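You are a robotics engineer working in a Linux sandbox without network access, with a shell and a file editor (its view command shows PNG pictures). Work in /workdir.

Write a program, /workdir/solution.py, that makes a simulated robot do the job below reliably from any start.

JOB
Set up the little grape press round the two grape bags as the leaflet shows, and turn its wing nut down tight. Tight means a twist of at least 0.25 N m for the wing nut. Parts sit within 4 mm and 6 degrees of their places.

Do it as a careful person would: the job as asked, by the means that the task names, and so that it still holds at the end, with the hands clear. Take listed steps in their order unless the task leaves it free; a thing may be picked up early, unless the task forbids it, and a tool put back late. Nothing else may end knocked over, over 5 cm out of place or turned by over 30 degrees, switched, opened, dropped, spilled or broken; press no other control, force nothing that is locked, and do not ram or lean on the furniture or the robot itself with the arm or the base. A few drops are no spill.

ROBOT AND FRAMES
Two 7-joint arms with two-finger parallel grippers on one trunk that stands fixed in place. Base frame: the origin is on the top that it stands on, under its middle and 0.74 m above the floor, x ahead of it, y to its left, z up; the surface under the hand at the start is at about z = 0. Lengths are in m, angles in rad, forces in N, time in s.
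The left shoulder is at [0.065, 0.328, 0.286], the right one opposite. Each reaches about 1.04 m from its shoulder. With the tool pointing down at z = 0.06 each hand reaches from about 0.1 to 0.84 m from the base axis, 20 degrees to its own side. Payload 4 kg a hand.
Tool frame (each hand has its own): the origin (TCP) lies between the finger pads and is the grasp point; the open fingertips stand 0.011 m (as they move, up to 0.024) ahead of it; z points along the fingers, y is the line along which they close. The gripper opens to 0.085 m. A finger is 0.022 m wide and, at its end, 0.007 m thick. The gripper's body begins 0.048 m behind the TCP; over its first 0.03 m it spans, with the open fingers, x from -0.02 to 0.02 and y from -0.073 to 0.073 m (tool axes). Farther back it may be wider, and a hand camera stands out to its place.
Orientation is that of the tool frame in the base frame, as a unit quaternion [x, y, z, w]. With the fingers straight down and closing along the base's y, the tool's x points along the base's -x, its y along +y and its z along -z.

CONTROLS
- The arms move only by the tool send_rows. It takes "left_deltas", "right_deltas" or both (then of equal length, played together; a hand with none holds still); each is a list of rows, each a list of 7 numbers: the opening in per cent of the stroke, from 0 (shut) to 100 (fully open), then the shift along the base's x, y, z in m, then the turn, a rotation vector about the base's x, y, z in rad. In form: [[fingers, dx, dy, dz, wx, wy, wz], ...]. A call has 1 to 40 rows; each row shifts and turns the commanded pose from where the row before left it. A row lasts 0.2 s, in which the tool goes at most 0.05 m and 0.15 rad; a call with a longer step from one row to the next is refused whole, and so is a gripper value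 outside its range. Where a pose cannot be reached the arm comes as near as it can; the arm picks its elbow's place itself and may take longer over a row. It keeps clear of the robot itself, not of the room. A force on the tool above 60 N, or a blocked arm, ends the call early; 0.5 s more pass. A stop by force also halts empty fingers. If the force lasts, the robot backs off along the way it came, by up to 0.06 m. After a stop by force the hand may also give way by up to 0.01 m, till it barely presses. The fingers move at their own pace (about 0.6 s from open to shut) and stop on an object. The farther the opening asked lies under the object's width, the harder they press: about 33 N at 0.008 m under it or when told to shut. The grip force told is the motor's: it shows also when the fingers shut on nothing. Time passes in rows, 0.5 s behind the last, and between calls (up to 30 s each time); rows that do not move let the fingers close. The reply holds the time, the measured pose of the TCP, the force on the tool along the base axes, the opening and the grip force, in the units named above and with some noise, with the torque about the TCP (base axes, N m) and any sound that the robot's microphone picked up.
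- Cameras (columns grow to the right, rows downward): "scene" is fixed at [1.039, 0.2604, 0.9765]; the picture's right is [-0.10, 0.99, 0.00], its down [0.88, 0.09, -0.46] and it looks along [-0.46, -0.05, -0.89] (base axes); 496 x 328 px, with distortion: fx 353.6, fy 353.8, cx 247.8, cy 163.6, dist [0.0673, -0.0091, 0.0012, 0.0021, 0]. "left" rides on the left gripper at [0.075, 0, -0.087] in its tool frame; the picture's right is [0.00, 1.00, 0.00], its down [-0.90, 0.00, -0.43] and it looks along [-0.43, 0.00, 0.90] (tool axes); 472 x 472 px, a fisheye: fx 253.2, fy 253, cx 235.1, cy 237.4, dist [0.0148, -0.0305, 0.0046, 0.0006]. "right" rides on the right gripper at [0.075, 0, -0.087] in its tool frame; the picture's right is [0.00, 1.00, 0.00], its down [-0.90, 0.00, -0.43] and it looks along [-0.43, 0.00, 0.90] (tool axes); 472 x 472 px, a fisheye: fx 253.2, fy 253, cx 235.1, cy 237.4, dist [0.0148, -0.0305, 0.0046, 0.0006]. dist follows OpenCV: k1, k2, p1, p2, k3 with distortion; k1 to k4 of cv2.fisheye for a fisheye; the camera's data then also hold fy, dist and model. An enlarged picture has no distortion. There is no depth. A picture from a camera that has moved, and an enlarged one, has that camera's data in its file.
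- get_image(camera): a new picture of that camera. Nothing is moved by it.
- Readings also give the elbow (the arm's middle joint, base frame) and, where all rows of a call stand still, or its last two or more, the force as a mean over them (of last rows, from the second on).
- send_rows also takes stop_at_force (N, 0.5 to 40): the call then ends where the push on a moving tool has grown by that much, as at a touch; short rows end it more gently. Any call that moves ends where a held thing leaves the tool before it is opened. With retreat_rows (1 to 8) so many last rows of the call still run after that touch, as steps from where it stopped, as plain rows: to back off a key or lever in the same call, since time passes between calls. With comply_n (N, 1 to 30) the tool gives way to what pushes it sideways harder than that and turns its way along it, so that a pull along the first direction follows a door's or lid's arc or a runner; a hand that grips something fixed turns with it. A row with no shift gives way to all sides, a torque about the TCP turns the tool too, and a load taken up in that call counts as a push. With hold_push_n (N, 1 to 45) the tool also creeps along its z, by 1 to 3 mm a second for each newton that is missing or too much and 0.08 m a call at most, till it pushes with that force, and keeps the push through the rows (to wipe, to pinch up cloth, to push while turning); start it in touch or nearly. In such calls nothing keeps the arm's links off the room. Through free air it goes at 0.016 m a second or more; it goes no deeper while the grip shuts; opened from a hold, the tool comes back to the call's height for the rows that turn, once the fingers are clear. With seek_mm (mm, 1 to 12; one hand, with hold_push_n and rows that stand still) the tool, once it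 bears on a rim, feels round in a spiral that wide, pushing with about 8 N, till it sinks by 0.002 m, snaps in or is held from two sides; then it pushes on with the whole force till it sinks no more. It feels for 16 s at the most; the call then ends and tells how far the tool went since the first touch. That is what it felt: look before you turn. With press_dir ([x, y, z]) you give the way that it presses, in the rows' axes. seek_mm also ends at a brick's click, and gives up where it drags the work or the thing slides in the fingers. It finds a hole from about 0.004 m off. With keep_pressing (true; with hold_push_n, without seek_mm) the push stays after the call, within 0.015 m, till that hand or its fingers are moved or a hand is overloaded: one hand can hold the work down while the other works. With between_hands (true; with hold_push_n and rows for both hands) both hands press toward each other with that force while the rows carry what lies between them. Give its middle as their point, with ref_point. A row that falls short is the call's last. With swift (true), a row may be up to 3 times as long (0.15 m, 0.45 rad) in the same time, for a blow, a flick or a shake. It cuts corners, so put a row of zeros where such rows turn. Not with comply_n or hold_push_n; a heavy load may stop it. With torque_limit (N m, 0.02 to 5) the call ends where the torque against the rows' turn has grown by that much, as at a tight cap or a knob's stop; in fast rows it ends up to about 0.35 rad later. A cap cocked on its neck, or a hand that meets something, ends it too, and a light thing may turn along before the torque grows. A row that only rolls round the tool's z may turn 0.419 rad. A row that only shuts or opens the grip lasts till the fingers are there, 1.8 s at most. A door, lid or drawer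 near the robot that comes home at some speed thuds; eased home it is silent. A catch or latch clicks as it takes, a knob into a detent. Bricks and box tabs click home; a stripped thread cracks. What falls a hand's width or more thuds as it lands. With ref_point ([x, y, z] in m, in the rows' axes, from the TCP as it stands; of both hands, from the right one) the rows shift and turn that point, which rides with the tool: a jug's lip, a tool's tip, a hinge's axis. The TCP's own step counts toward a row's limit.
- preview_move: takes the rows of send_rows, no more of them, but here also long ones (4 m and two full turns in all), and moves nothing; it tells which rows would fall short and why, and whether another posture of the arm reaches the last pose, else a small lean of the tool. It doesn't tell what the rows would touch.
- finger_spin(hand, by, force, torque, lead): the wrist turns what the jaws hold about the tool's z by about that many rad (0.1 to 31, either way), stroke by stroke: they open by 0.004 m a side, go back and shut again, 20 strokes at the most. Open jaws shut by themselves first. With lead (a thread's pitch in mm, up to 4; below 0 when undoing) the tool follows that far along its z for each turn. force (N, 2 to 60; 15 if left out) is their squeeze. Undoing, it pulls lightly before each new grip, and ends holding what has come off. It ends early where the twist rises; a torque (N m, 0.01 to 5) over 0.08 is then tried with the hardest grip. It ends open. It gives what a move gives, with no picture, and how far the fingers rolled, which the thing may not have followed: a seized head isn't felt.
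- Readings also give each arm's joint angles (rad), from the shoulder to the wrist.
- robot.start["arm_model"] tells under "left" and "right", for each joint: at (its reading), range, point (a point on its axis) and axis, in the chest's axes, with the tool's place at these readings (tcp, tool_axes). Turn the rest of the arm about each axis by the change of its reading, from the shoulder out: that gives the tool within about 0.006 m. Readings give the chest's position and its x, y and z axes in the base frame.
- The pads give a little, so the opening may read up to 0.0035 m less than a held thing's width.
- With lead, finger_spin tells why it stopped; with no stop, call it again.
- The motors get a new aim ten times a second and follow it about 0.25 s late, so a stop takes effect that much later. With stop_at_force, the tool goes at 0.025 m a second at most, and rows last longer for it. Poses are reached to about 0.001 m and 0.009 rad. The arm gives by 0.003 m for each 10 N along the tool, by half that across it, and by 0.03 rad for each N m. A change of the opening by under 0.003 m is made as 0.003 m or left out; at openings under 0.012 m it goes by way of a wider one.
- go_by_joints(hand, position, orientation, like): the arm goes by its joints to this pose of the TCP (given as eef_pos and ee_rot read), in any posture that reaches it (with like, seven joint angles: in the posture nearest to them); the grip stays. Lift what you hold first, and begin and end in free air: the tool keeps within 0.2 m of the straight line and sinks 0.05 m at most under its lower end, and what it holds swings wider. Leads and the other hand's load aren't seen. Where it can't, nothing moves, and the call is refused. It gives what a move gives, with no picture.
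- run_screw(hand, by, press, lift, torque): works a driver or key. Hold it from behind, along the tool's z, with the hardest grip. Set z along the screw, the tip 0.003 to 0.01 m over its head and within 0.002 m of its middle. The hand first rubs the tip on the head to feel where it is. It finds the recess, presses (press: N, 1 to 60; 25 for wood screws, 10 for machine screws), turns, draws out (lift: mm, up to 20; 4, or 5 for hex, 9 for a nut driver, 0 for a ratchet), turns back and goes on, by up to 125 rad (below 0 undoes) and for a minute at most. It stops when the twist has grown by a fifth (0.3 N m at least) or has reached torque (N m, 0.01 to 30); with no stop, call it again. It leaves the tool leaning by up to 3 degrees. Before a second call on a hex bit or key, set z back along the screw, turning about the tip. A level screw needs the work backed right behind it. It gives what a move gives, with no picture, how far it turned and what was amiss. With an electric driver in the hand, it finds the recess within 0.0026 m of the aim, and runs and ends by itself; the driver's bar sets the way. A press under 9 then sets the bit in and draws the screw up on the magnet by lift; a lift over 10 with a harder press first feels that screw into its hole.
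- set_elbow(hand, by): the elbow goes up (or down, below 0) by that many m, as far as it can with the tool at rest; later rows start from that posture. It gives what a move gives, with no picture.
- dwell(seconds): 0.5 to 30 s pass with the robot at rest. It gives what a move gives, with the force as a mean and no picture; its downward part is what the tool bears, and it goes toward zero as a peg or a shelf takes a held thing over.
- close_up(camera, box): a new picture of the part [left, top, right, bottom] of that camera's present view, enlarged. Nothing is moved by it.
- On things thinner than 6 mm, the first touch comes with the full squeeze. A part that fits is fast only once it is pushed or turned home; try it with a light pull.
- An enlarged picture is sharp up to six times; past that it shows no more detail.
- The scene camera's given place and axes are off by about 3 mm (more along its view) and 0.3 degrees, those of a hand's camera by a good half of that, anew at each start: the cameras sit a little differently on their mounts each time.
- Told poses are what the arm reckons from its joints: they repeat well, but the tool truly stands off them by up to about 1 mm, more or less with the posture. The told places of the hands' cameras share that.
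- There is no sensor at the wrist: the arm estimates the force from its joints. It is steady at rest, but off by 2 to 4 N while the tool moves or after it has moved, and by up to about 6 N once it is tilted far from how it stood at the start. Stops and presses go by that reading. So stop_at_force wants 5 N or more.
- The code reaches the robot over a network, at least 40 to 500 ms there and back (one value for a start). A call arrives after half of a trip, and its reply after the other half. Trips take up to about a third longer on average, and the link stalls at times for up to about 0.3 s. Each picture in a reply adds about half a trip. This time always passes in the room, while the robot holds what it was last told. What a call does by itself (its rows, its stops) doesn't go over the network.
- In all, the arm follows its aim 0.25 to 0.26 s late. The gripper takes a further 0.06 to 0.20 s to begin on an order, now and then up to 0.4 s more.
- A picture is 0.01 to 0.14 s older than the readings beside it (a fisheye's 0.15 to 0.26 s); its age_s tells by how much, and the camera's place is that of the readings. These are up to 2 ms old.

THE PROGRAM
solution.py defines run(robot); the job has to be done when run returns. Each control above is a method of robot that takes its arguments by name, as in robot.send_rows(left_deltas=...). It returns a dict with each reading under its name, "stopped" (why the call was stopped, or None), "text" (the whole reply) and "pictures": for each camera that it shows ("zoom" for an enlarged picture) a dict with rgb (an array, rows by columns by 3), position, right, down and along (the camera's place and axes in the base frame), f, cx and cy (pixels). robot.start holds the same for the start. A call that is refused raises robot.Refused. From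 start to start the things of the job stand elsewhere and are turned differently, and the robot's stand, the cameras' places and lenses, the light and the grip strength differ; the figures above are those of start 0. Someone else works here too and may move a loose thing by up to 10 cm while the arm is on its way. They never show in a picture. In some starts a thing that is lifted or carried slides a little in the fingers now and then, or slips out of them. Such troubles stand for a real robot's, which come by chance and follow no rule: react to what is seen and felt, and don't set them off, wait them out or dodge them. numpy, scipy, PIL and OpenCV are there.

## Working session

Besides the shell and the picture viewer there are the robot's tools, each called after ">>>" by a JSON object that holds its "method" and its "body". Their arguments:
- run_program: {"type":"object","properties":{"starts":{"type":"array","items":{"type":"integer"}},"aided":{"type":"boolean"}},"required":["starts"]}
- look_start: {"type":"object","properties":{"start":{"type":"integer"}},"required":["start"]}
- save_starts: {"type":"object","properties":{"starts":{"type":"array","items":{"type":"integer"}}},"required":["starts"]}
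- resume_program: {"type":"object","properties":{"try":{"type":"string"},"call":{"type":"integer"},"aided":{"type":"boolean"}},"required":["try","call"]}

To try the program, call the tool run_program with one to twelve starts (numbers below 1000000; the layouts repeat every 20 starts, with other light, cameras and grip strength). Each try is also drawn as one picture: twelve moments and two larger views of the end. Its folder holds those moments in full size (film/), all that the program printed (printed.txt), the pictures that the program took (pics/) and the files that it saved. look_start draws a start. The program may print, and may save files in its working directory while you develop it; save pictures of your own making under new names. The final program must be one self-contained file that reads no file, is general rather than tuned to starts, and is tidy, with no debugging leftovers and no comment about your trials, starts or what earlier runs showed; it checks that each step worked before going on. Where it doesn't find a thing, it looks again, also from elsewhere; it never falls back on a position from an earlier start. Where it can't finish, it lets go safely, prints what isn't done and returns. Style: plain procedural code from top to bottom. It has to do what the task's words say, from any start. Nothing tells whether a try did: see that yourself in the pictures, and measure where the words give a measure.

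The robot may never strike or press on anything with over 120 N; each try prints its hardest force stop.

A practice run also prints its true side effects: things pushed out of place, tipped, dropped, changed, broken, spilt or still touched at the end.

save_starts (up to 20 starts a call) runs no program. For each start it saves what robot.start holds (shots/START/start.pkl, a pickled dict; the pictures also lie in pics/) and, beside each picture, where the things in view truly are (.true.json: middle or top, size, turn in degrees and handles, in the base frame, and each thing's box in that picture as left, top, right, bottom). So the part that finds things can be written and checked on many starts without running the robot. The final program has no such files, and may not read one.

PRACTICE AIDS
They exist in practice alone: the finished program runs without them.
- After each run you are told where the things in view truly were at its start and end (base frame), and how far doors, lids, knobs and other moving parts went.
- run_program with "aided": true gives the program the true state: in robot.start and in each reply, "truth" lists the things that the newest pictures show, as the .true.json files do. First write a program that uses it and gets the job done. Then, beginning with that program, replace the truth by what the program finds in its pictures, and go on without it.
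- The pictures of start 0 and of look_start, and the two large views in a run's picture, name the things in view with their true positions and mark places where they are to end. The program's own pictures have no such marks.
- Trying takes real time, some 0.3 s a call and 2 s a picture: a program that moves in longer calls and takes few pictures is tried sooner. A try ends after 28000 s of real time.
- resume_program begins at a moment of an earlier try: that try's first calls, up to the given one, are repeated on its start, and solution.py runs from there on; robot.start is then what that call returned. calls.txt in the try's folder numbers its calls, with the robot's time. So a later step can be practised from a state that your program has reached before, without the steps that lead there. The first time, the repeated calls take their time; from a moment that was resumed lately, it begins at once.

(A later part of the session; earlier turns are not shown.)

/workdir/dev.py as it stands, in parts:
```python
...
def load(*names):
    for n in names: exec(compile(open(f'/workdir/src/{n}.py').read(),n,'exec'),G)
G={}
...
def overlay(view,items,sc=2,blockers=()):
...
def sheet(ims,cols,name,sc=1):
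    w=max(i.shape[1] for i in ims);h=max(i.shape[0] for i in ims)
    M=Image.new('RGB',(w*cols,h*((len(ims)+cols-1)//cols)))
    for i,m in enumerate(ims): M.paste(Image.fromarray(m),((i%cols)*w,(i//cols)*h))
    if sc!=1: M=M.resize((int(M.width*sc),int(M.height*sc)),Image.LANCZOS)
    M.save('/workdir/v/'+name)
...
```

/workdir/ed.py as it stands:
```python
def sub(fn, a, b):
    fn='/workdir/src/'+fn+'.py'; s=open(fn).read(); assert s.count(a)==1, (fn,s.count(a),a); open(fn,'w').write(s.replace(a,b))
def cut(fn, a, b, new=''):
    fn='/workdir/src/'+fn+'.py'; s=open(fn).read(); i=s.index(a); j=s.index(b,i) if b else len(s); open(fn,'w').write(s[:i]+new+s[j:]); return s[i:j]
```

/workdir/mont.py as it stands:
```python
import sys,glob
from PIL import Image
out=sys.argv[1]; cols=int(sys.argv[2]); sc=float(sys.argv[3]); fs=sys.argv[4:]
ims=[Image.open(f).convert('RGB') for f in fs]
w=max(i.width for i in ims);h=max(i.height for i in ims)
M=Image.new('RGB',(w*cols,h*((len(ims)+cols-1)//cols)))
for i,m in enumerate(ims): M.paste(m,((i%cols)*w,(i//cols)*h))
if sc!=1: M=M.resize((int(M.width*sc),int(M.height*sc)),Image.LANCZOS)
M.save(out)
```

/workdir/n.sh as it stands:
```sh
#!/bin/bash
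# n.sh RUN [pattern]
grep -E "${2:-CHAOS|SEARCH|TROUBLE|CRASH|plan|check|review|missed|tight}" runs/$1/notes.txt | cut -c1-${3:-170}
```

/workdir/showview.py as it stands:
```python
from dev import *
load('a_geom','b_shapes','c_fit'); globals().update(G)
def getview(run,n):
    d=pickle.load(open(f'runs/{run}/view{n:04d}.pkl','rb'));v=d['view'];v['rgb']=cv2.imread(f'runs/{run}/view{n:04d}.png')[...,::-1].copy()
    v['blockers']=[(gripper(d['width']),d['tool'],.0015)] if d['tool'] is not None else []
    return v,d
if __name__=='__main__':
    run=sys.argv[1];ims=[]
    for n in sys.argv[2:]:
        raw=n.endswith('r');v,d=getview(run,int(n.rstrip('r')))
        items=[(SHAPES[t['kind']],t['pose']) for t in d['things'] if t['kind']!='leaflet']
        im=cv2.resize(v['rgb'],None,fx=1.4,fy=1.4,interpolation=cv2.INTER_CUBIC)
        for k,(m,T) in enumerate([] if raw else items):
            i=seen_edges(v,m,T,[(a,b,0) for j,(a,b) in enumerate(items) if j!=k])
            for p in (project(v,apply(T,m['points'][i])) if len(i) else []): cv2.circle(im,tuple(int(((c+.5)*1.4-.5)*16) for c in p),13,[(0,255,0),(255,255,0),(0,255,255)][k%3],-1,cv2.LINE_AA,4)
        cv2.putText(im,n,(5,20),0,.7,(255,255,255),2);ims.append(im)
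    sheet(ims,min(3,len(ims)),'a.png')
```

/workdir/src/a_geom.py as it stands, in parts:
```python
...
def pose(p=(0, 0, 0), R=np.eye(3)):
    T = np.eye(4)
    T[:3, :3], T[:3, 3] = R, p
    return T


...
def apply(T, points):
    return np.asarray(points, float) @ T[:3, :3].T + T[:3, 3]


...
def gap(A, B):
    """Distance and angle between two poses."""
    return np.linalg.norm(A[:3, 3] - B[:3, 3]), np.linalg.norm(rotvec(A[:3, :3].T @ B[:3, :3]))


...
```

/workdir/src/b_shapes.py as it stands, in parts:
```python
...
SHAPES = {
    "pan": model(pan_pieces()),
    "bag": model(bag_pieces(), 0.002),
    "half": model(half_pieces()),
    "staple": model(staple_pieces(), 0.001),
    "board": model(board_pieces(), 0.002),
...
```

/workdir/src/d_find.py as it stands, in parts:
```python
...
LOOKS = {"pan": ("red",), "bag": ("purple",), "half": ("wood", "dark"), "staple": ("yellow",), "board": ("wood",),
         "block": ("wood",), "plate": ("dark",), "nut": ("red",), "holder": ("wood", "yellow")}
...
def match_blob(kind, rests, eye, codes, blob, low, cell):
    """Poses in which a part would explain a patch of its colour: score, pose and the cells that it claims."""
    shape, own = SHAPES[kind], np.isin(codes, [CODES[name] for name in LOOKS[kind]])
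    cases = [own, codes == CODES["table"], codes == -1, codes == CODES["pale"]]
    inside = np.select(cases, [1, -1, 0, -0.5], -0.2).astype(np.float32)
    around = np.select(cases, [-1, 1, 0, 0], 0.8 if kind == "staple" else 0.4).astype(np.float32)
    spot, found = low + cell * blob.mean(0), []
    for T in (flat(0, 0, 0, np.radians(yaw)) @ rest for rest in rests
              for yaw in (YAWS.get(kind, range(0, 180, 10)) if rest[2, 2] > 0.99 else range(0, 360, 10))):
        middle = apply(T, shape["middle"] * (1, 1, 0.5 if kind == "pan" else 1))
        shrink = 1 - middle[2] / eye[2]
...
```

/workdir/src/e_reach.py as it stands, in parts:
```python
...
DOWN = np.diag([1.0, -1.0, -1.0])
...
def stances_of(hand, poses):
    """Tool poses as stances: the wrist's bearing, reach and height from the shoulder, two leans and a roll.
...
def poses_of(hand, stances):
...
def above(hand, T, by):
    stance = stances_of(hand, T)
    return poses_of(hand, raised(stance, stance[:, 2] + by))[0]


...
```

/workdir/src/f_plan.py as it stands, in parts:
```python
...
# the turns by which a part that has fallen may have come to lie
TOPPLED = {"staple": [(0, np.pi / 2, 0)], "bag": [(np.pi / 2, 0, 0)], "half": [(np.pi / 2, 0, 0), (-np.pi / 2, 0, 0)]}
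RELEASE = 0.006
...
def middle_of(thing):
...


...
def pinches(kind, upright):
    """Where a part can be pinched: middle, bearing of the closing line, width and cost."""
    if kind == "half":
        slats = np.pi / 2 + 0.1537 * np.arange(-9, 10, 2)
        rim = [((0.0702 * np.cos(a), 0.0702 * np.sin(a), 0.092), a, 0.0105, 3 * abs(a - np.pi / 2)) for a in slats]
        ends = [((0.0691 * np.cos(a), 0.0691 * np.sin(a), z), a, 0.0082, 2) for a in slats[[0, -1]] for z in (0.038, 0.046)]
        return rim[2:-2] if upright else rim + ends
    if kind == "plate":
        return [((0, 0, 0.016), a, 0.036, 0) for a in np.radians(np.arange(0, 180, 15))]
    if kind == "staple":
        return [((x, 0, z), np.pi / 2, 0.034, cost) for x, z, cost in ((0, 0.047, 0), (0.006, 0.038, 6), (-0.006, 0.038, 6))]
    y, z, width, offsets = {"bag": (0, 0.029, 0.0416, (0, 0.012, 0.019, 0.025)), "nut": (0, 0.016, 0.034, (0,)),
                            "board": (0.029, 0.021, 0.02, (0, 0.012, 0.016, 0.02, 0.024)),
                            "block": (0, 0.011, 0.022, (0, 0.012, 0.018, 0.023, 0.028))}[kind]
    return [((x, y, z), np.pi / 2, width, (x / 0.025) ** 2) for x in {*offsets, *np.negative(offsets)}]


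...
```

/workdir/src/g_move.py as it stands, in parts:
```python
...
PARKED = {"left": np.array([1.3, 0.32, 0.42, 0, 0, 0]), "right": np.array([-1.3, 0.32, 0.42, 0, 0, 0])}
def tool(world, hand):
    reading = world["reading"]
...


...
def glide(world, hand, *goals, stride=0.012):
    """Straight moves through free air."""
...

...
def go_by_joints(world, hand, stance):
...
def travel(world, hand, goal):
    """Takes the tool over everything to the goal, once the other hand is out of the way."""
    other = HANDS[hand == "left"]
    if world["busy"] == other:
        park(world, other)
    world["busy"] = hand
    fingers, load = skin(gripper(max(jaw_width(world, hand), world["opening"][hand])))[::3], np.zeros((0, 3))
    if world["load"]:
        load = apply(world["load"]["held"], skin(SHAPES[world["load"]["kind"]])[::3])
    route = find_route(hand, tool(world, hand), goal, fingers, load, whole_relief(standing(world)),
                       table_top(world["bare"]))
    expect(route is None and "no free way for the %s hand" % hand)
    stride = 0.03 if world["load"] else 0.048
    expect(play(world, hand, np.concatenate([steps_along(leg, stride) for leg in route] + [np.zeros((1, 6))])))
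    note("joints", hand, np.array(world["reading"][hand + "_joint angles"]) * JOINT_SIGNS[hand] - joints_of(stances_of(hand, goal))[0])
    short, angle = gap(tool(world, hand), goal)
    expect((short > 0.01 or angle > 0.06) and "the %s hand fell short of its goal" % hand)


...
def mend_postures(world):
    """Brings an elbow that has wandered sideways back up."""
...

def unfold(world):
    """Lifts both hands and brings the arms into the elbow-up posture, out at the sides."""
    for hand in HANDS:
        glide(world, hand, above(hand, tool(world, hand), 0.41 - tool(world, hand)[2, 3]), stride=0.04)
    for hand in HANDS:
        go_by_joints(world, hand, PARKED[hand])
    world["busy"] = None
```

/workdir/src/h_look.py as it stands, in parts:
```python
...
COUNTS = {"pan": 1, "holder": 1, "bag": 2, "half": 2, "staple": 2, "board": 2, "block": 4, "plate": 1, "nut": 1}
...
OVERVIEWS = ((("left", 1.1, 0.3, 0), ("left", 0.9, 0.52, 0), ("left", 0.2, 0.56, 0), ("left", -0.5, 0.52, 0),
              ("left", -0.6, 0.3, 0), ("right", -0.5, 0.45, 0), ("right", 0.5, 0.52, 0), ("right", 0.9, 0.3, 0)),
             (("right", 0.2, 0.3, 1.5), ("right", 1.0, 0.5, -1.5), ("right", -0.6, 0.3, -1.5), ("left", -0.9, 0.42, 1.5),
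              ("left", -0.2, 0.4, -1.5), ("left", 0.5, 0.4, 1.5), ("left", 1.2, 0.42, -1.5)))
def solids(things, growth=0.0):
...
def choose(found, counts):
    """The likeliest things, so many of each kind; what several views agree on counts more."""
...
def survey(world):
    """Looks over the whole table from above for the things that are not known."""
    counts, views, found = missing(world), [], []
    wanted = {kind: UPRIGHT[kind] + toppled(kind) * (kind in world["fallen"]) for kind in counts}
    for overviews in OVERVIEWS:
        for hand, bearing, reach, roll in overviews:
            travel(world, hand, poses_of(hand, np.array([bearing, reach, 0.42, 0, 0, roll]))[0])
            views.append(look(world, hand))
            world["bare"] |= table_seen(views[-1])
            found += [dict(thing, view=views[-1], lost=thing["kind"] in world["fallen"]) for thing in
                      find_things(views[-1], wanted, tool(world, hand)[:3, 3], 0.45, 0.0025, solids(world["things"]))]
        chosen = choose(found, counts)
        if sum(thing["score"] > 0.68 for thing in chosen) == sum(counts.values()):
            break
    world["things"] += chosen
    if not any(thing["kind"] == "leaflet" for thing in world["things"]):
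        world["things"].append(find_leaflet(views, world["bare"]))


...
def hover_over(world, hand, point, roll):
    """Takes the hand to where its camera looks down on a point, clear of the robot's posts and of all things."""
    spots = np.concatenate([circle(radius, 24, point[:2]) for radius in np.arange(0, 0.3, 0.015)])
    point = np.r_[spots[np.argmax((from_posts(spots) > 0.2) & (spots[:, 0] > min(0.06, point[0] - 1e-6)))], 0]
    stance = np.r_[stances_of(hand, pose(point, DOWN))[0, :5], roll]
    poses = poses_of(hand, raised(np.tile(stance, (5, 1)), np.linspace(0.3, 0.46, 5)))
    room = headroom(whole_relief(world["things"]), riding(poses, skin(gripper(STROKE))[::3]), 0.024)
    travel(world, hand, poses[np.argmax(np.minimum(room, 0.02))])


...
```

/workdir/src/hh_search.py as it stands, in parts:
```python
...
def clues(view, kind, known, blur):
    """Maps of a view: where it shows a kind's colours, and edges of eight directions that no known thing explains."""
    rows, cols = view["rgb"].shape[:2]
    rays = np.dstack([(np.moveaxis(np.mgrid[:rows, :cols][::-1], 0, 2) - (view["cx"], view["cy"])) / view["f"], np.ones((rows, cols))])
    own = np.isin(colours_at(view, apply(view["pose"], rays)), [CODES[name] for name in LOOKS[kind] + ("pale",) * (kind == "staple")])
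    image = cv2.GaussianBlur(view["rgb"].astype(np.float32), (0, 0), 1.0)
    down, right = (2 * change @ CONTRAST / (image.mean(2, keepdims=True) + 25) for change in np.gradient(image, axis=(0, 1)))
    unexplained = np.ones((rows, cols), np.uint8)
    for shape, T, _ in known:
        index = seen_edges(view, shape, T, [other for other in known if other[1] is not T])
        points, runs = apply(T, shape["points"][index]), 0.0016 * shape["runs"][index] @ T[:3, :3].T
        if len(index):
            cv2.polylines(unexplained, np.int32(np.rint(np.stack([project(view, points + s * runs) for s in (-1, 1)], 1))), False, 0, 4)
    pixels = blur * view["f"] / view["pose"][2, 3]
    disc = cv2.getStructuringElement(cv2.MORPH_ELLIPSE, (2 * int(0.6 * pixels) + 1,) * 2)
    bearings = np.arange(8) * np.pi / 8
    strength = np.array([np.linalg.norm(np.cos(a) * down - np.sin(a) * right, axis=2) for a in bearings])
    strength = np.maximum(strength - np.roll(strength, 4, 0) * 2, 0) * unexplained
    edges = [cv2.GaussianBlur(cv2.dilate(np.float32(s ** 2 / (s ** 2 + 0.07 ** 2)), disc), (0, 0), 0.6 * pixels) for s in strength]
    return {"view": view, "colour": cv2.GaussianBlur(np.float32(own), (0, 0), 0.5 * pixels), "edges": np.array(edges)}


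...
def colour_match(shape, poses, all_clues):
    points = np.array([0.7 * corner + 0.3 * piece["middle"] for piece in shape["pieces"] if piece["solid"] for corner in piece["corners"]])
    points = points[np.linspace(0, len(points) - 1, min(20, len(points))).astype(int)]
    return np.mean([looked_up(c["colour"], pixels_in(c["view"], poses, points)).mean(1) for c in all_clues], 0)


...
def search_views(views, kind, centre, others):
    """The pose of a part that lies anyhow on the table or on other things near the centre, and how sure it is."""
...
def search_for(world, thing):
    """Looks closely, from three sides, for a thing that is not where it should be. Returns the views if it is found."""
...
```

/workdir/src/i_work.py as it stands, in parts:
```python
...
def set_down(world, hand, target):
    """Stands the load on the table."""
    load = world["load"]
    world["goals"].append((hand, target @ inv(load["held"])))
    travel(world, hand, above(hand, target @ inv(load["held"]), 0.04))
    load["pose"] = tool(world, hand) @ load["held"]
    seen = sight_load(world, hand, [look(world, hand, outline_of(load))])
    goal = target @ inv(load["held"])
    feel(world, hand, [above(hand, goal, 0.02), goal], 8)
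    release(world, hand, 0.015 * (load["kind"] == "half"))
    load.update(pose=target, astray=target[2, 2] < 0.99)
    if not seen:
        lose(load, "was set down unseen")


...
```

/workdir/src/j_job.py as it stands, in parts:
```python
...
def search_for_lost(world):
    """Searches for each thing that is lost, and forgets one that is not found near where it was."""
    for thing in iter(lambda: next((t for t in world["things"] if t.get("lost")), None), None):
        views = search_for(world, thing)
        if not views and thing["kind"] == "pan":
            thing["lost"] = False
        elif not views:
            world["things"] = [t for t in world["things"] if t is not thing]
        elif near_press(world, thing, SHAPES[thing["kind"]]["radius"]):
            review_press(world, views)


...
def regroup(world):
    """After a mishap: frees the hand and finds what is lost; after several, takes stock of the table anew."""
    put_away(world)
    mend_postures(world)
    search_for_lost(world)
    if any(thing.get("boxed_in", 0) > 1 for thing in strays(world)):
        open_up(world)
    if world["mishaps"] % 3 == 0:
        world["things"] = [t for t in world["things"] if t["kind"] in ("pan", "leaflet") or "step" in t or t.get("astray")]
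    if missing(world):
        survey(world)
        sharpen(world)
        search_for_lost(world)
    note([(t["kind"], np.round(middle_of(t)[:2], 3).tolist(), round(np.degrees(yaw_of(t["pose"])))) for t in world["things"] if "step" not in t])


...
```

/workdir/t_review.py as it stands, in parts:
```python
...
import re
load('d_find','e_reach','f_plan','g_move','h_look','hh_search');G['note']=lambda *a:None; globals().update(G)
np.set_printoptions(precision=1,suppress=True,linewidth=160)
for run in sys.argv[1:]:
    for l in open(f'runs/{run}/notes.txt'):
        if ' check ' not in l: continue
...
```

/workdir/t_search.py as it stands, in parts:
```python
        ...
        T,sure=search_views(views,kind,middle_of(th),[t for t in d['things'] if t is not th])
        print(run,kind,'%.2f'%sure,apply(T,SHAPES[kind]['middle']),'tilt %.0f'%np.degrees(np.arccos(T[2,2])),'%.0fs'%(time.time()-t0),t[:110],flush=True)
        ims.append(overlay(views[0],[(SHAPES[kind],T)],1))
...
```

```bash
cd /workdir && P='CHAOS|SEARCH|TROUBLE|CRASH|plan'; ./n.sh 022_start4 "$P" 150; echo; ./n.sh 022_start9 "$P" 150 | head -22; echo;  ./n.sh 022_start13 "CHAOS|SEARCH|TROUBLE" 150; grep -B1 "fell short" runs/022_start[49]/notes.txt | grep joints | cut -c1-130 | head -12
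```

```text
[35] plan bag left 1.6 [0.679, 0.203, 0.0] 0.062 [-0.344, 0.646, 0.058, 0.0, -0.209, 1.792] False
[54] plan bag left 2.6 [0.328, -0.092, 0.0] 0.062 [-1.08, 0.584, 0.061, 0.0, 0.209, -0.419] False
[63] CHAOS bag ('press', (0, 0, 0), 0.03)
[64] TROUBLE the left hand fell short of its goal [0.481, 0.129, 0.164]
[66] TROUBLE the left hand fell short of its goal [0.327, -0.124, 0.063]
[73] plan bag left 2.6 [0.296, 0.02, 0.0] 0.062 [-0.695, 0.412, 0.061, 0.0, 0.209, 1.219] False
[93] plan half left 1.0 [0.152, 0.094, 0.0] 0.04 [-0.869, 0.331, 0.117, 0.0, 0.314, 1.343] False
[113] plan half left 1.0 [0.598, 0.369, 0.0] 0.03 [0.269, 0.592, 0.117, 0.0, 0.314, 0.422] False
[122] CHAOS half ('press', (0, 0, 0), 0.01)
[123] TROUBLE stopped in row 10 (left hand): the held thing left the tool; the commanded pose is now the measured one [0.568, 0.397, 0.138]
[131] SEARCH half 0.75 [0.569, 0.357, 0.051] 0 [([0.441, 0.15, 0.09], 39.0, 0), ([0.569, 0.357, 0.05], 34.0, 0)]
[131] plan half left 1.0 [0.591, 0.324, 0.0] 0.04 [0.168, 0.601, 0.117, 0.0, 0.314, 0.268] False
[151] plan staple left 0.7 [0.618, 0.007, 0.004] 0.054 [-0.525, 0.644, 0.094, 0.0, 0.0, -0.293] False
[160] CHAOS staple ('table', (0, 0.5, 0), 0.03)
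[163] TROUBLE chaos drop [0.5, 0.343, 0.149]
[173] SEARCH staple 0.91 [0.5, 0.349, 0.009] 90 [([0.557, -0.051, 0.033], 135.0, 0), ([0.5, 0.349, 0.005], 83.0, 90)]
[173] plan staple left 0.7 [0.558, -0.052, 0.004] 0.054 [-0.655, 0.628, 0.094, 0.0, 0.0, -0.192] False
[192] plan staple left 11.5 [0.497, 0.32, 0.005] 0.054 [0.434, 0.521, -0.005, -0.046, -0.621, -2.093] False
[201] CHAOS staple ('press', (0, 0.2, 0), 0.02)
[204] TROUBLE chaos drop [0.423, 0.039, 0.272]
[215] SEARCH staple 0.5 [0.475, 0.131, 0.114] 8 [([0.531, 0.173, 0.128], 37.0, 0), ([0.611, -0.032, 0.045], 71.0, 90)]
[247] TROUBLE no staple is found [0.212, 0.722, 0.396]
[284] TROUBLE no staple is found [0.212, 0.722, 0.396]
[313] SEARCH staple 0.41 [0.668, -0.063, 0.002] 84 [([0.531, 0.173, 0.128], 37.0, 0), ([0.611, -0.032, 0.045], 71.0, 90)]
[313] TROUBLE no staple is found [0.599, -0.028, 0.276]

[35] plan bag left 1.8 [0.586, 0.271, 0.0] 0.062 [-0.234, 0.46, 0.061, 0.0, -0.209, 0.78] False
[54] plan bag left 2.4 [0.321, -0.021, 0.0] 0.062 [-0.809, 0.509, 0.058, 0.0, 0.209, 0.62] False
[63] CHAOS bag ('press', (0, 0, 0), 0.03)
[65] TROUBLE the left hand fell short of its goal [0.439, 0.157, 0.165]
[68] TROUBLE the left hand fell short of its goal [0.344, -0.03, 0.057]
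[75] plan bag left 2.4 [0.54, 0.336, 0.0] 0.062 [-0.168, 0.44, 0.058, 0.0, 0.209, -1.926] False
[77] plan bag left 2.4 [0.545, 0.34, 0.0] 0.062 [-0.155, 0.443, 0.058, 0.0, 0.209, -1.956] False
[97] plan half right 1.0 [0.19, 0.083, 0.0] 0.04 [1.375, 0.317, 0.117, 0.0, -0.314, 0.216] False
[117] plan half left 1.0 [0.487, 0.465, 0.0] 0.04 [0.028, 0.423, 0.117, 0.0, -0.314, 0.9] False
[127] CHAOS half ('press', (0, 0, 0), 0.01)
[131] TROUBLE chaos drop [0.437, 0.067, 0.249]
[139] SEARCH half 0.75 [0.509, 0.027, 0.085] 119 [([0.391, 0.176, 0.09], 45.0, 0), ([0.508, 0.027, 0.085], -170.0, 119)]
[139] plan half left 15.9 [0.517, 0.053, 0.139] 0.038 [-1.062, 0.674, 0.002, 0.118, 1.033, -0.618] True
[155] plan half left 1.2 [0.844, 0.478, 0.0] 0.04 [0.051, 0.688, 0.102, 0.0, -0.419, 0.319] False
[158] TROUBLE the left hand fell short of its goal [0.863, 0.411, 0.218]
[161] plan half left 2.1 [0.844, 0.478, 0.0] 0.04 [-0.012, 0.702, 0.087, 0.0, 0.524, -2.453] False
[165] TROUBLE the left hand fell short of its goal [0.854, 0.445, 0.2]
[166] plan half left 2.9 [0.844, 0.478, 0.0] 0.04 [0.155, 0.677, 0.117, 0.0, -0.314, -0.4] False
[169] TROUBLE the left hand fell short of its goal [0.83, 0.422, 0.211]
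[203] TROUBLE the left hand fell short of its goal [0.602, 0.682, 0.327]
[204] TROUBLE the left hand fell short of its goal [0.608, 0.677, 0.326]
[205] TROUBLE the left hand fell short of its goal [0.617, 0.67, 0.323]

[70] CHAOS bag ('press', (0, 0, 0), 0.03)
[71] TROUBLE stopped in row 11 (left hand): the held thing left the tool; the commanded pose is now the measured one [0.39, 0.177, 0.12]
[79] SEARCH bag 0.9 [0.378, 0.161, 0.026] 2 [([0.377, 0.161, 0.025], 15.0, 0), ([0.36, 0.301, 0.065], 90.0, 0)]
[129] CHAOS half ('press', (0, 0, 0), 0.01)
[133] TROUBLE chaos drop [0.324, 0.25, 0.244]
[141] SEARCH half 0.75 [0.349, 0.302, 0.093] 5 [([0.43, 0.3, 0.09], -90.0, 0), ([0.348, 0.302, 0.093], 92.0, 5)]
[173] CHAOS staple ('table', (0, 0.5, 0), 0.03)
[176] TROUBLE chaos drop [0.316, -0.059, 0.148]
[185] SEARCH staple 0.9 [0.314, -0.063, 0.006] 88 [([0.315, -0.062, 0.005], -178.0, 90), ([0.58, 0.342, 0.033], -180.0, 0)]
[215] CHAOS staple ('press', (0, 0.2, 0), 0.02)
[218] TROUBLE chaos drop [0.4, 0.184, 0.269]
[234] SEARCH staple 0.86 [0.406, 0.071, 0.008] 92 [([0.405, 0.071, 0.005], -55.0, 90), ([0.391, 0.385, 0.128], -90.0, 0)]
runs/022_start4/notes.txt-[64] joints left [0.38, 0.024, -0.532, -0.025, 0.302, 0.123, -0.249]
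runs/022_start4/notes.txt-[66] joints left [0.166, 0.073, -0.328, -0.021, 0.25, 0.024, -0.167]
runs/022_start9/notes.txt-[65] joints left [0.399, 0.007, -0.506, -0.038, 0.229, 0.122, -0.19]
runs/022_start9/notes.txt-[68] joints left [0.09, 0.052, -0.14, 0.005, 0.089, -0.051, -0.068]
runs/022_start9/notes.txt-[158] joints left [-0.094, 0.022, 0.843, 0.042, -0.745, -0.401, -0.244]
runs/022_start9/notes.txt-[165] joints left [-0.132, 0.08, -0.195, 0.042, 0.567, -0.412, 2.238]
runs/022_start9/notes.txt-[169] joints left [0.014, 0.036, -0.197, 0.028, 0.115, -0.311, 0.305]
runs/022_start9/notes.txt-[203] joints left [0.482, -0.163, 0.157, 0.03, -0.155, 0.133, 0.661]
runs/022_start9/notes.txt-[204] joints left [0.468, -0.163, 0.187, 0.031, -0.183, 0.126, 2.502]
runs/022_start9/notes.txt-[205] joints left [0.451, -0.158, 0.26, 0.031, -0.253, 0.115, -1.258]
runs/022_start9/notes.txt-[208] joints right [2.175, -2.309, -1.819, 0.541, -1.063, 0.093, 0.365]
runs/022_start9/notes.txt-[209] joints right [2.33, -2.377, -1.726, 0.286, -1.271, 0.162, 2.038]
```

```bash
cd /workdir && ls runs/022_start9 | grep -v view; sed -n '63,68p;155,158p' runs/022_start9/calls.txt | cut -c1-420; grep -h joints runs/022_start9/notes.txt | awk '{print $1,$3,$4,$5,$6,$7,$8,$9,$10}' | sed -n '14,52p' | tr -d ',' | column -c 200
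```

```text
calls.txt
film
film.png
notes.txt
pics
printed.txt
solution.py
63 173.6 s close_up
64 183.0 s send_rows
65 185.1 s send_rows
66 186.7 s dwell
67 195.8 s send_rows
68 197.7 s send_rows
155 450.2 s send_rows
156 454.8 s send_rows
157 455.1 s get_image
158 457.6 s send_rowsbash: column: command not found
```

```bash
cd /workdir && grep -h joints runs/022_start9/notes.txt | tr -d ',[]' | awk '{printf "%s%s %.2f %.2f %.2f|", $1,substr($3,1,1),$4,$6,$9} END{print ""}' | cut -c1-1500; grep -A12 -h "^\[155\] plan" runs/022_start9/notes.txt | cut -c1-150; python - <<'EOF'
from dev import *
import numpy as np
d=pickle.load(open('/workdir/shots/9/start.pkl','rb'))
for j in d['arm_model']['left']['joints'] if 'joints' in d['arm_model']['left'] else d['arm_model']['left']: print(j if isinstance(j,str) else j['range'],end=' ')
EOF
```

```text
5l -0.20 0.18 0.01|7l -0.07 0.15 -0.01|9l 0.00 -0.01 -0.00|11l 0.08 -0.18 0.01|13l 0.25 -0.23 -0.00|15l -0.70 0.72 -0.00|16r -0.04 0.06 -0.01|18r -0.17 0.38 0.02|20r -0.55 0.53 -0.01|22r -0.09 0.22 0.01|24r -0.23 0.60 0.05|26r -0.33 0.97 0.13|29r -0.02 0.01 0.00|30l 0.22 -0.28 -0.00|32l 0.00 0.00 -0.00|34l -0.22 0.29 0.01|36l -0.13 0.19 -0.01|45l -0.22 0.28 -0.04|55l 0.10 -0.15 -0.01|65l 0.40 -0.51 0.12|68l 0.09 -0.14 -0.05|70l -0.10 0.18 0.02|76l 0.30 -0.44 0.08|78l 0.30 -0.44 0.10|88l -0.05 0.09 0.01|98l -0.67 0.67 -0.00|99r -0.81 1.01 0.06|108r -0.25 0.44 0.08|118r 0.30 -0.31 -0.00|119l -0.22 0.31 -0.03|129l -0.24 0.35 -0.02|133l 0.03 -0.04 -0.01|135l -0.21 0.29 -0.01|138l 0.30 -0.41 0.00|140l -0.04 0.10 -0.03|150l 0.38 -1.03 -0.49|156l -0.13 0.63 0.04|158l -0.09 0.84 -0.40|160l -1.56 1.83 0.02|163l 0.04 -0.25 0.03|165l -0.13 -0.20 -0.41|167l 0.06 -0.24 -0.01|169l 0.01 -0.20 -0.31|171l -0.15 0.15 -0.00|173l -0.03 0.06 0.00|175l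 0.03 -0.09 0.00|177l 0.13 -0.29 0.00|179l 0.36 -0.34 -0.01|181l -0.61 0.62 0.00|182r -0.01 0.01 0.00|184r -0.16 0.35 0.01|186r -0.53 0.50 -0.01|188r -0.12 0.12 0.01|190r 0.00 0.01 0.01|192r 0.63 -0.59 0.00|194r 1.66 -1.42 0.03|195l 0.19 -0.26 0.01|197l 0.32 -0.42 0.01|199l -0.19 0.25 -0.00|201l -0.12 0.17 -0.00|203l 0.48 0.16 0.13|204l 0.47 0.19 0.13|205l 0.45 0.26 0.12|206l -0.58 0.60 -0.01|208r 2.17 -1.82 0.09|209r 2.33 -1.73 0.16|210r 2.35 -1.74 0.16|212r 2.02 -1.10 0.27|214r 0.20 -0.21 0.01|215l -0.50 0.47 0.01|217l -0.20 0.45 0.02|219l -0.08 0.
[155] plan half left 1.2 [0.844, 0.478, 0.0] 0.04 [0.051, 0.688, 0.102, 0.0, -0.419, 0.319] False
[156] joints left [-0.128, 0.025, 0.628, 0.005, -0.624, 0.037, 0.168]
[157] locate half [((0.23), 577, (4.3))]
[158] joints left [-0.094, 0.022, 0.843, 0.042, -0.745, -0.401, -0.244]
[158] TROUBLE the left hand fell short of its goal [0.863, 0.411, 0.218]
[160] joints left [-1.565, 0.151, 1.826, 0.03, -0.159, 0.023, 0.267]
[161] [('pan', [0.426, 0.14], 45), ('plate', [0.08, -0.11], 0), ('board', [0.239, -0.161], 36), ('block', [0.439, -0.09], 135), ('block', [0.358, -0.1
[161] plan half left 2.1 [0.844, 0.478, 0.0] 0.04 [-0.012, 0.702, 0.087, 0.0, 0.524, -2.453] False
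[163] joints left [0.038, 0.015, -0.248, -0.018, 0.24, 0.029, -0.037]
[164] locate half [((0.21), 1180, (4.6))]
[165] joints left [-0.132, 0.08, -0.195, 0.042, 0.567, -0.412, 2.238]
[165] TROUBLE the left hand fell short of its goal [0.854, 0.445, 0.2]
[166] [('pan', [0.426, 0.14], 45), ('plate', [0.08, -0.11], 0), ('board', [0.239, -0.161], 36), ('block', [0.439, -0.09], 135), ('block', [0.358, -0.1
at range point axis slides tcp tool_axes 
```

View /workdir/runs/022_start9/film.png

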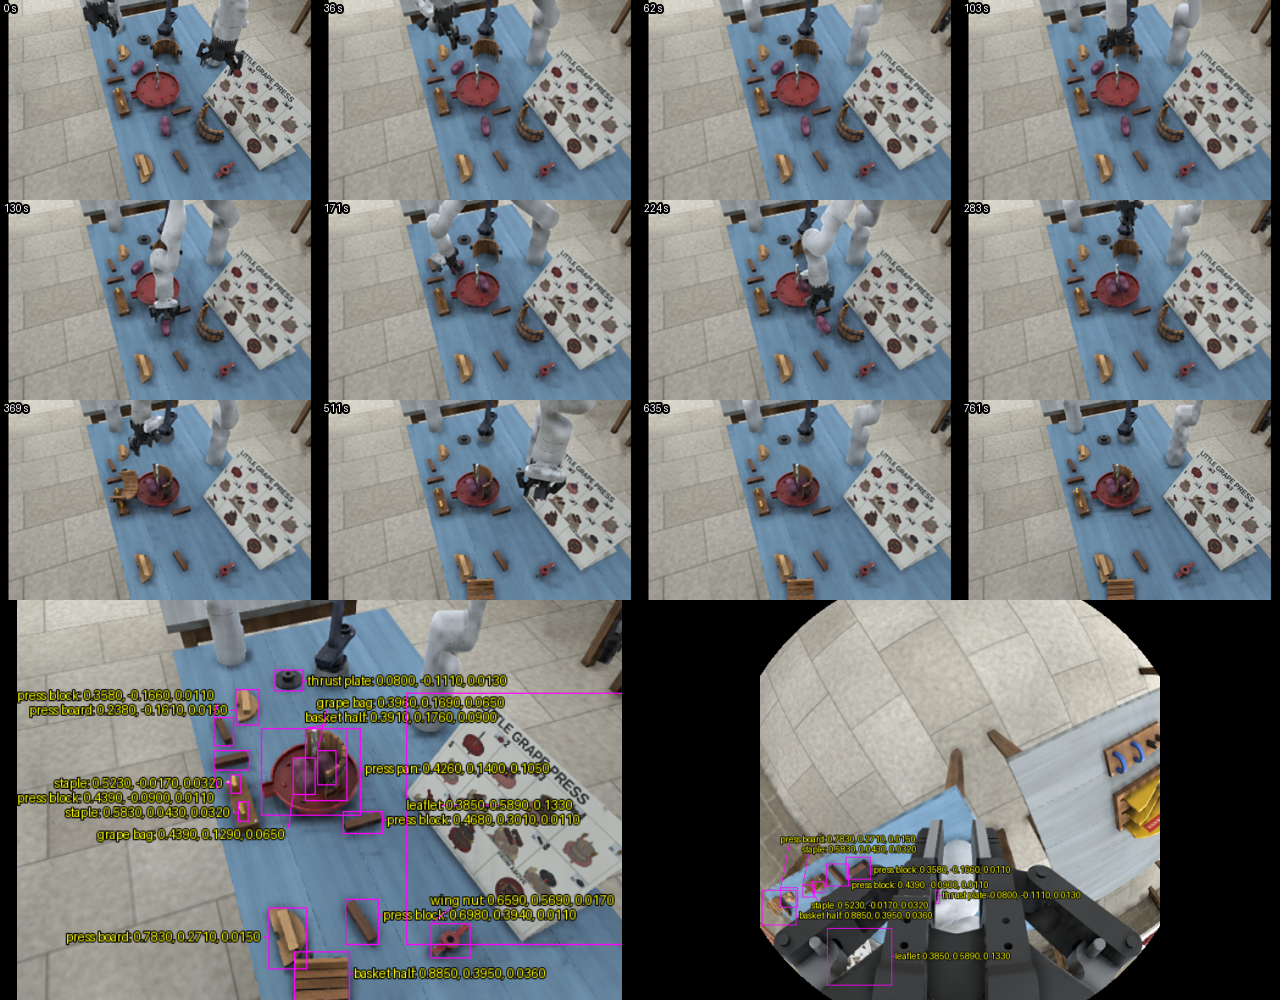

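```bash
cd /workdir && sed -n '/^\[139\] plan/,/^\[155\]/p' runs/022_start9/notes.txt | cut -c1-170; ls runs/022_start9/view01[45]*.png | xargs -n1 basename | tr '\n' ' '; ls runs/022_start4/view03[01]*.png | xargs -n1 basename| tr '\n' ' '; python showview.py 022_start9 148 151 157; cp v/a.png v/b.png; python showview.py 022_start4 309 311 313; python mont.py v/c.png 1 0.75 v/b.png v/a.png
```

```text
[139] plan half left 15.9 [0.517, 0.053, 0.139] 0.038 [-1.062, 0.674, 0.002, 0.118, 1.033, -0.618] True
[140] joints left [-0.038, -0.005, 0.099, 0.007, -0.056, -0.034, 0.043]
[141] locate half [((0.78), 864, (4.3))]
[143] locate half [((0.72), 1018, (0.6))]
[146] grip 0.01 33.4 [0.001, 0.008]
[148] load half 0.91 1101 1 [-3.148, 2.247] [-3.867, -1.332, -0.039] [-1.227, -13.566, 0.877] w 0.01
[150] joints left [0.381, 0.245, -1.031, -0.024, 1.125, -0.492, -0.416]
[151] load half 0.88 1101 1 [0.326, 0.774] [-0.021, -0.122, 0.201] [-0.199, -0.038, -0.068] w 0.01
[155] plan half left 1.2 [0.844, 0.478, 0.0] 0.04 [0.051, 0.688, 0.102, 0.0, -0.419, 0.319] False
view0141.png view0143.png view0148.png view0151.png view0157.png view0302.png view0304.png view0306.png view0308.png view0310.png view0313.png view0319.png Traceback (most recent call last):
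  File "/workdir/showview.py", line 10, in <module>
    raw=n.endswith('r');v,d=getview(run,int(n.rstrip('r')))
                            ~~~~~~~^^^^^^^^^^^^^^^^^^^^^^^^
  File "/workdir/showview.py", line 4, in getview
    d=pickle.load(open(f'runs/{run}/view{n:04d}.pkl','rb'));v=d['view'];v['rgb']=cv2.imread(f'runs/{run}/view{n:04d}.png')[...,::-1].copy()
                  ~~~~^^^^^^^^^^^^^^^^^^^^^^^^^^^^^^^^^^^^
FileNotFoundError: [Errno 2] No such file or directory: 'runs/022_start4/view0309.pkl'
```

View /workdir/v/c.png

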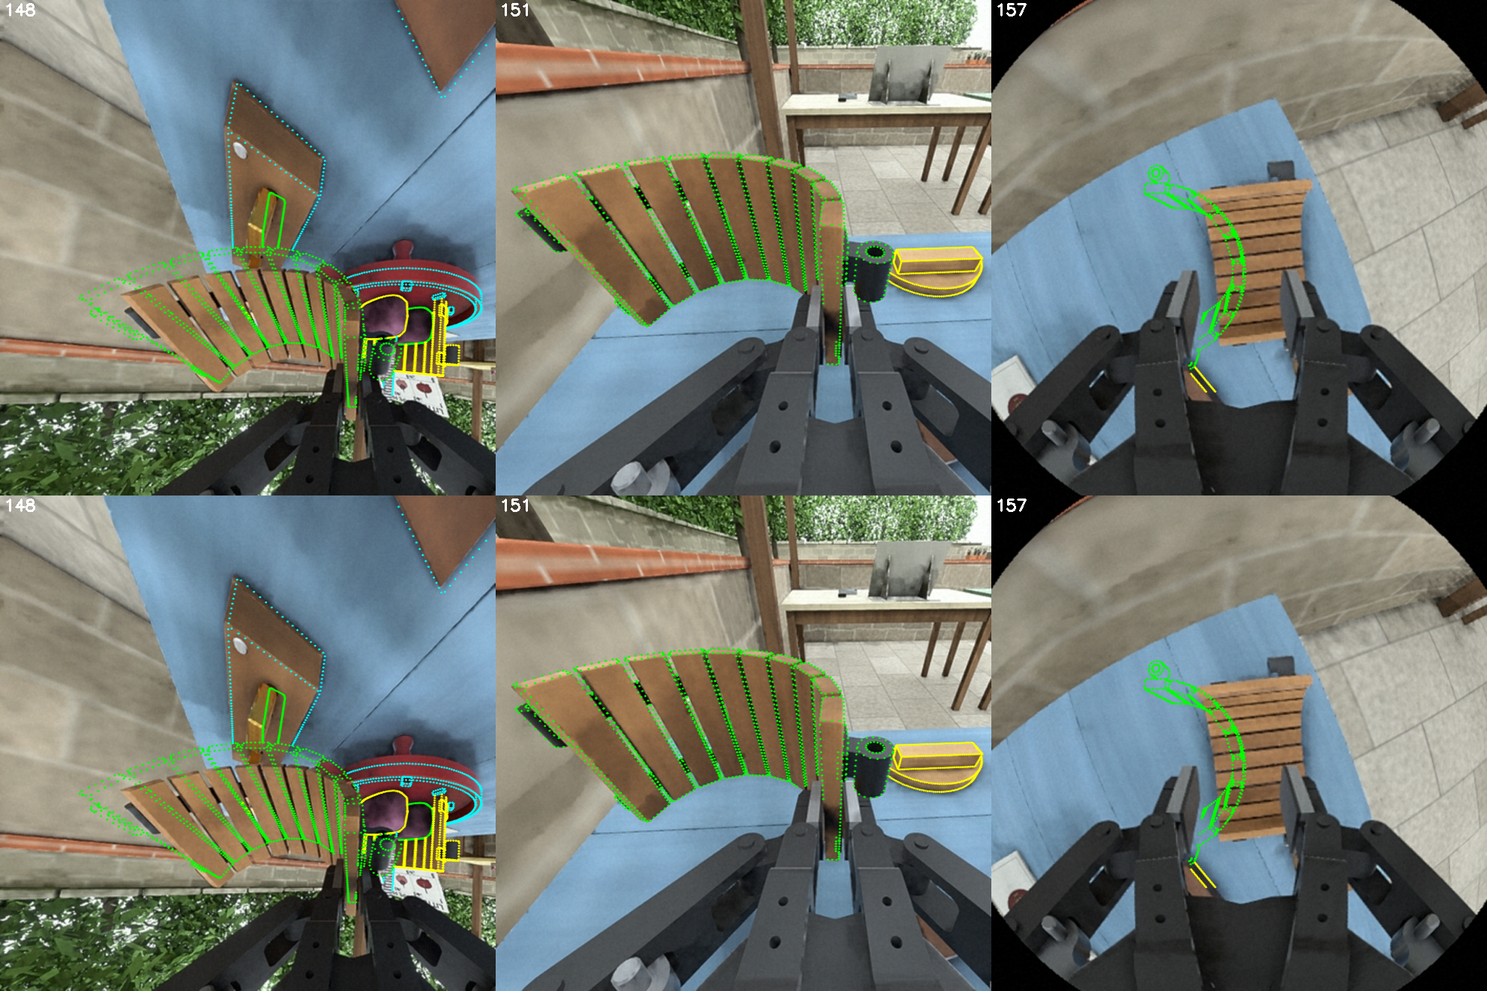

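```bash
cd /workdir && python showview.py 022_start4 308 310 313; python mont.py v/c.png 1 0.7 v/a.png
```

```text
(no output)
```

View /workdir/v/c.png

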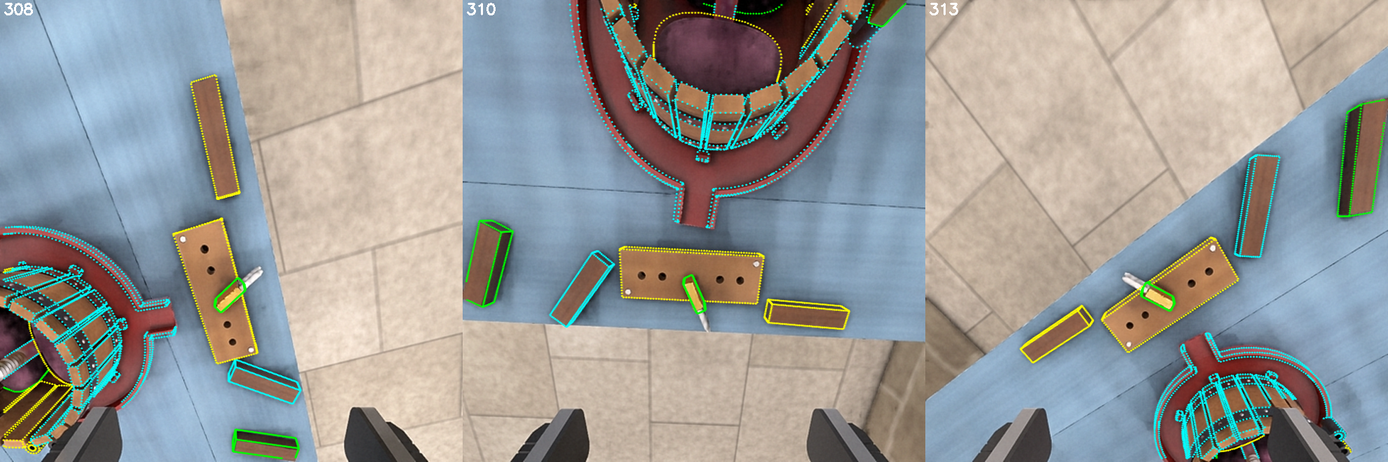

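```bash
cd /workdir && python - <<'EOF'
from ed import *
sub('h_look','''    stance = np.r_[stances_of(hand, pose(point, DOWN))[0, :5], roll]
''','''    bearing, reach = stances_of(hand, pose(point, DOWN))[0, :2]
    stance = np.array([bearing, min(reach, 0.65), 0.3, 0, 0, roll])
''')
cut('g_move','    short, angle = gap(tool(world, hand), goal)','def unfold(','''    stance = stances_of(hand, goal)[0]
    if stance[2] > 0.41 and not world["load"] and abs(world["reading"][hand + "_joint angles"][2]) > 0.6:
        go_by_joints(world, hand, stance)
    short, angle = gap(tool(world, hand), goal)
    if short > 0.01 or angle > 0.06:
        glide(world, hand, above(hand, tool(world, hand), 0.04))
        raise RuntimeError("the %s hand fell short of its goal" % hand)


def park(world, hand):
    """Takes the hand up and out to the side; an elbow that has wandered sideways comes back up there."""
    travel(world, hand, poses_of(hand, PARKED[hand])[0])


''')
sub('j_job','''    mend_postures(world)
''','''    if abs(world["reading"][world["busy"] + "_joint angles"][2]) > 0.6:
        park(world, world["busy"])
''')
sub('i_work','0.015 * (load["kind"] == "half")','0.035 * (load["kind"] == "half")')
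sub('hh_search','''LOOKS[kind] + ("pale",) * (kind == "staple")]''','''LOOKS[kind]]''')
sub('hh_search','''for piece in shape["pieces"] if piece["solid"] for corner in piece["corners"]])''','''for piece in shape["pieces"]
                       if piece["solid"] and piece["colour"] != "pale" for corner in piece["corners"]])''')
sub('f_plan','''        return [((x, 0, z), np.pi / 2, 0.034, cost) for x, z, cost in ((0, 0.047, 0), (0.006, 0.038, 6), (-0.006, 0.038, 6))]
''','''        across = [((x, 0, z), np.pi / 2, 0.034, cost) for x, z, cost in ((0, 0.047, 0), (0.006, 0.038, 6), (-0.006, 0.038, 6))]
        return across + ([] if upright else [((0, y, 0.053), 0, 0.0098, 4) for y in (0.008, -0.008)])
''')
sub('f_plan','''TOPPLED = {"staple": [(0, np.pi / 2, 0)], "bag": [(np.pi / 2, 0, 0)], "half": [(np.pi / 2, 0, 0), (-np.pi / 2, 0, 0)]}''',
'''TOPPLED = {"staple": [(0, np.pi / 2, 0), (np.pi / 2, 0, 0)], "bag": [(np.pi / 2, 0, 0)],
           "half": [(np.pi / 2, 0, 0), (-np.pi / 2, 0, 0)]}''')
sub('h_look','''    for overviews in OVERVIEWS:
''','''    colours = {"print", *(LOOKS[kind][0] for kind in counts)}
    alike_in_colour = [t for t in world["things"] if colours & {piece["colour"] for piece in SHAPES[t["kind"]]["pieces"]}]
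    for overviews in OVERVIEWS:
''')
sub('h_look','''0.45, 0.0025, solids(world["things"]))]
        chosen = choose(found, counts)
        if sum(thing["score"] > 0.68 for thing in chosen) == sum(counts.values()):
            break
    world["things"] += chosen
''','''0.45, 0.0025, solids(alike_in_colour, 0.004))]
        if sum(thing["score"] > 0.68 for thing in choose(found, counts)) == sum(counts.values()):
            break
    world["things"] += choose(found, {kind: count + 2 * (kind in world["fallen"]) for kind, count in counts.items()})
''')
sub('j_job','''        views = search_for(world, thing)
''','''        known = sum(t["kind"] == thing["kind"] and not t.get("lost") for t in world["things"])
        views = search_for(world, thing) if known < COUNTS[thing["kind"]] else None
''')
EOF
cat > t_s2.py <<'EOF'
from showview import *
load('d_find','e_reach','f_plan','g_move','h_look','hh_search');V='-v' in sys.argv;G['note']=lambda *a:V and print('  ',*a);G['GUESS']=1; globals().update(G)
np.set_printoptions(precision=3,suppress=True,linewidth=160)
import re
ims=[]
for run in [a for a in sys.argv[1:] if a!='-v']:
    run,*only=run.split(':')
    for l in open(f'runs/{run}/notes.txt'):
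        if ' SEARCH ' not in l: continue
        n=int(l[1:l.index(']')]);kind=l.split()[2]
        if only and str(n) not in only: continue
        ns=[k for k in range(n,0,-1) if glob.glob(f'runs/{run}/view{k:04d}.pkl')][:3][::-1]
        vs=[getview(run,k) for k in ns];d=vs[0][1];views=[x[0] for x in vs]
        th=[t for t in d['things'] if t.get('lost') and t['kind']==kind][0];t0=time.time()
        T,sure=search_views(views,kind,middle_of(th)*(1,1,0),[t for t in d['things'] if not t.get('lost')])
        print(run,n,kind,'%.2f'%sure,apply(T,SHAPES[kind]['middle']),'tilt %.0f'%np.degrees(np.arccos(T[2,2])),'%.0fs'%(time.time()-t0),l[l.index('[('):][:90].strip(),flush=True)
        ims.append(overlay(views[0],[(SHAPES[kind],T)],1))
sheet(ims,4,'a.png',.8)
EOF
python t_s2.py 022_start4 022_start13 021_start12:175:220; python t_lying.py staple 2 9
```

```text
022_start4 131 half 0.75 [0.569 0.357 0.051] tilt 0 50s [([0.441, 0.15, 0.09], 39.0, 0), ([0.569, 0.357, 0.05], 34.0, 0)]
022_start4 173 staple 0.92 [0.5   0.349 0.009] tilt 88 6s [([0.557, -0.051, 0.033], 135.0, 0), ([0.5, 0.349, 0.005], 83.0, 90)]
022_start4 215 staple 0.38 [0.53  0.146 0.16 ] tilt 62 48s [([0.531, 0.173, 0.128], 37.0, 0), ([0.611, -0.032, 0.045], 71.0, 90)]
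022_start4 313 staple 0.83 [ 0.611 -0.034  0.045] tilt 91 6s [([0.531, 0.173, 0.128], 37.0, 0), ([0.611, -0.032, 0.045], 71.0, 90)]
022_start13 79 bag 0.90 [0.378 0.161 0.026] tilt 2 5s [([0.377, 0.161, 0.025], 15.0, 0), ([0.36, 0.301, 0.065], 90.0, 0)]
022_start13 141 half 0.75 [0.349 0.302 0.093] tilt 5 46s [([0.43, 0.3, 0.09], -90.0, 0), ([0.348, 0.302, 0.093], 92.0, 5)]
022_start13 185 staple 0.91 [ 0.314 -0.063  0.006] tilt 89 6s [([0.315, -0.062, 0.005], -178.0, 90), ([0.58, 0.342, 0.033], -180.0, 0)]
022_start13 234 staple 0.66 [0.415 0.077 0.017] tilt 101 53s [([0.405, 0.071, 0.005], -55.0, 90), ([0.391, 0.385, 0.128], -90.0, 0)]
021_start12 175 staple 0.74 [0.18  0.105 0.028] tilt 0 51s [([0.58, 0.258, 0.033], -180.0, 0), ([0.18, 0.105, 0.029], -127.0, 0)]
021_start12 220 staple 0.76 [0.322 0.261 0.069] tilt 0 50s [([0.33, 0.4, 0.128], -90.0, 0), ([0.322, 0.261, 0.069], -92.0, 0)]
2 ['l14.5 lean0.52 ', '0s', 'l0.2 lean1.57 RELAY', '17s', 'l13.1 lean0.73 ', '0s', 'l13.4 lean0.63 ', '0s']
9 ['l11.4 lean0.73 ', '0s', 'l11.7 lean0.73 ', '0s', 'l12.1 lean0.52 ', '0s', 'r9.5 lean0.94 ', '0s']
```

```bash
cd /workdir && python t_s2.py 022_start13:234 -v | cut -c1-120; python showview.py 022_start13 $(ls runs/022_start13/view02[23]*.png | sed 's/.*view0*//;s/.png//' | awk '$1<=234' | tail -3); python mont.py v/c.png 1 0.7 v/a.png
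```

```text
   guess 0.54 840 0.58 [0.398] [1.] [0.397 0.096 0.009] 95
   guess 0.68 640 0.66 [0.441] [0.954] [0.415 0.077 0.017] 101
   guess 0.35 824 0.43 [0.308] [0.974] [0.416 0.087 0.011] 76
   guess 0.44 818 0.49 [0.324] [0.981] [0.414 0.089 0.005] 80
   guess 0.43 834 0.49 [0.326] [0.996] [0.389 0.079 0.008] 101
   guess 0.4 836 0.46 [0.3] [0.956] [0.414 0.091 0.012] 94
   guess 0.46 780 0.51 [0.34] [0.966] [0.387 0.078 0.006] 93
   guess 0.32 813 0.41 [0.277] [1.] [0.389 0.083 0.016] 101
   guess 0.63 842 0.65 [0.498] [0.966] [0.408 0.077 0.025] 137
   guess 0.53 839 0.57 [0.41] [1.] [0.396 0.096 0.012] 98
   guess 0.51 809 0.55 [0.403] [1.] [0.397 0.096 0.006] 84
   guess 0.51 840 0.56 [0.403] [0.999] [0.4   0.096 0.018] 114
   guess 0.52 839 0.56 [0.405] [0.999] [0.397 0.096 0.007] 80
   guess 0.54 840 0.58 [0.41] [1.] [0.397 0.095 0.017] 112
   guess 0.5 852 0.55 [0.39] [1.] [0.396 0.096 0.008] 81
   guess 0.51 844 0.55 [0.402] [0.999] [0.398 0.096 0.012] 101
022_start13 234 staple 0.66 [0.415 0.077 0.017] tilt 101 55s [([0.405, 0.071, 0.005], -55.0, 90), ([0.391, 0.385, 0.128]
```

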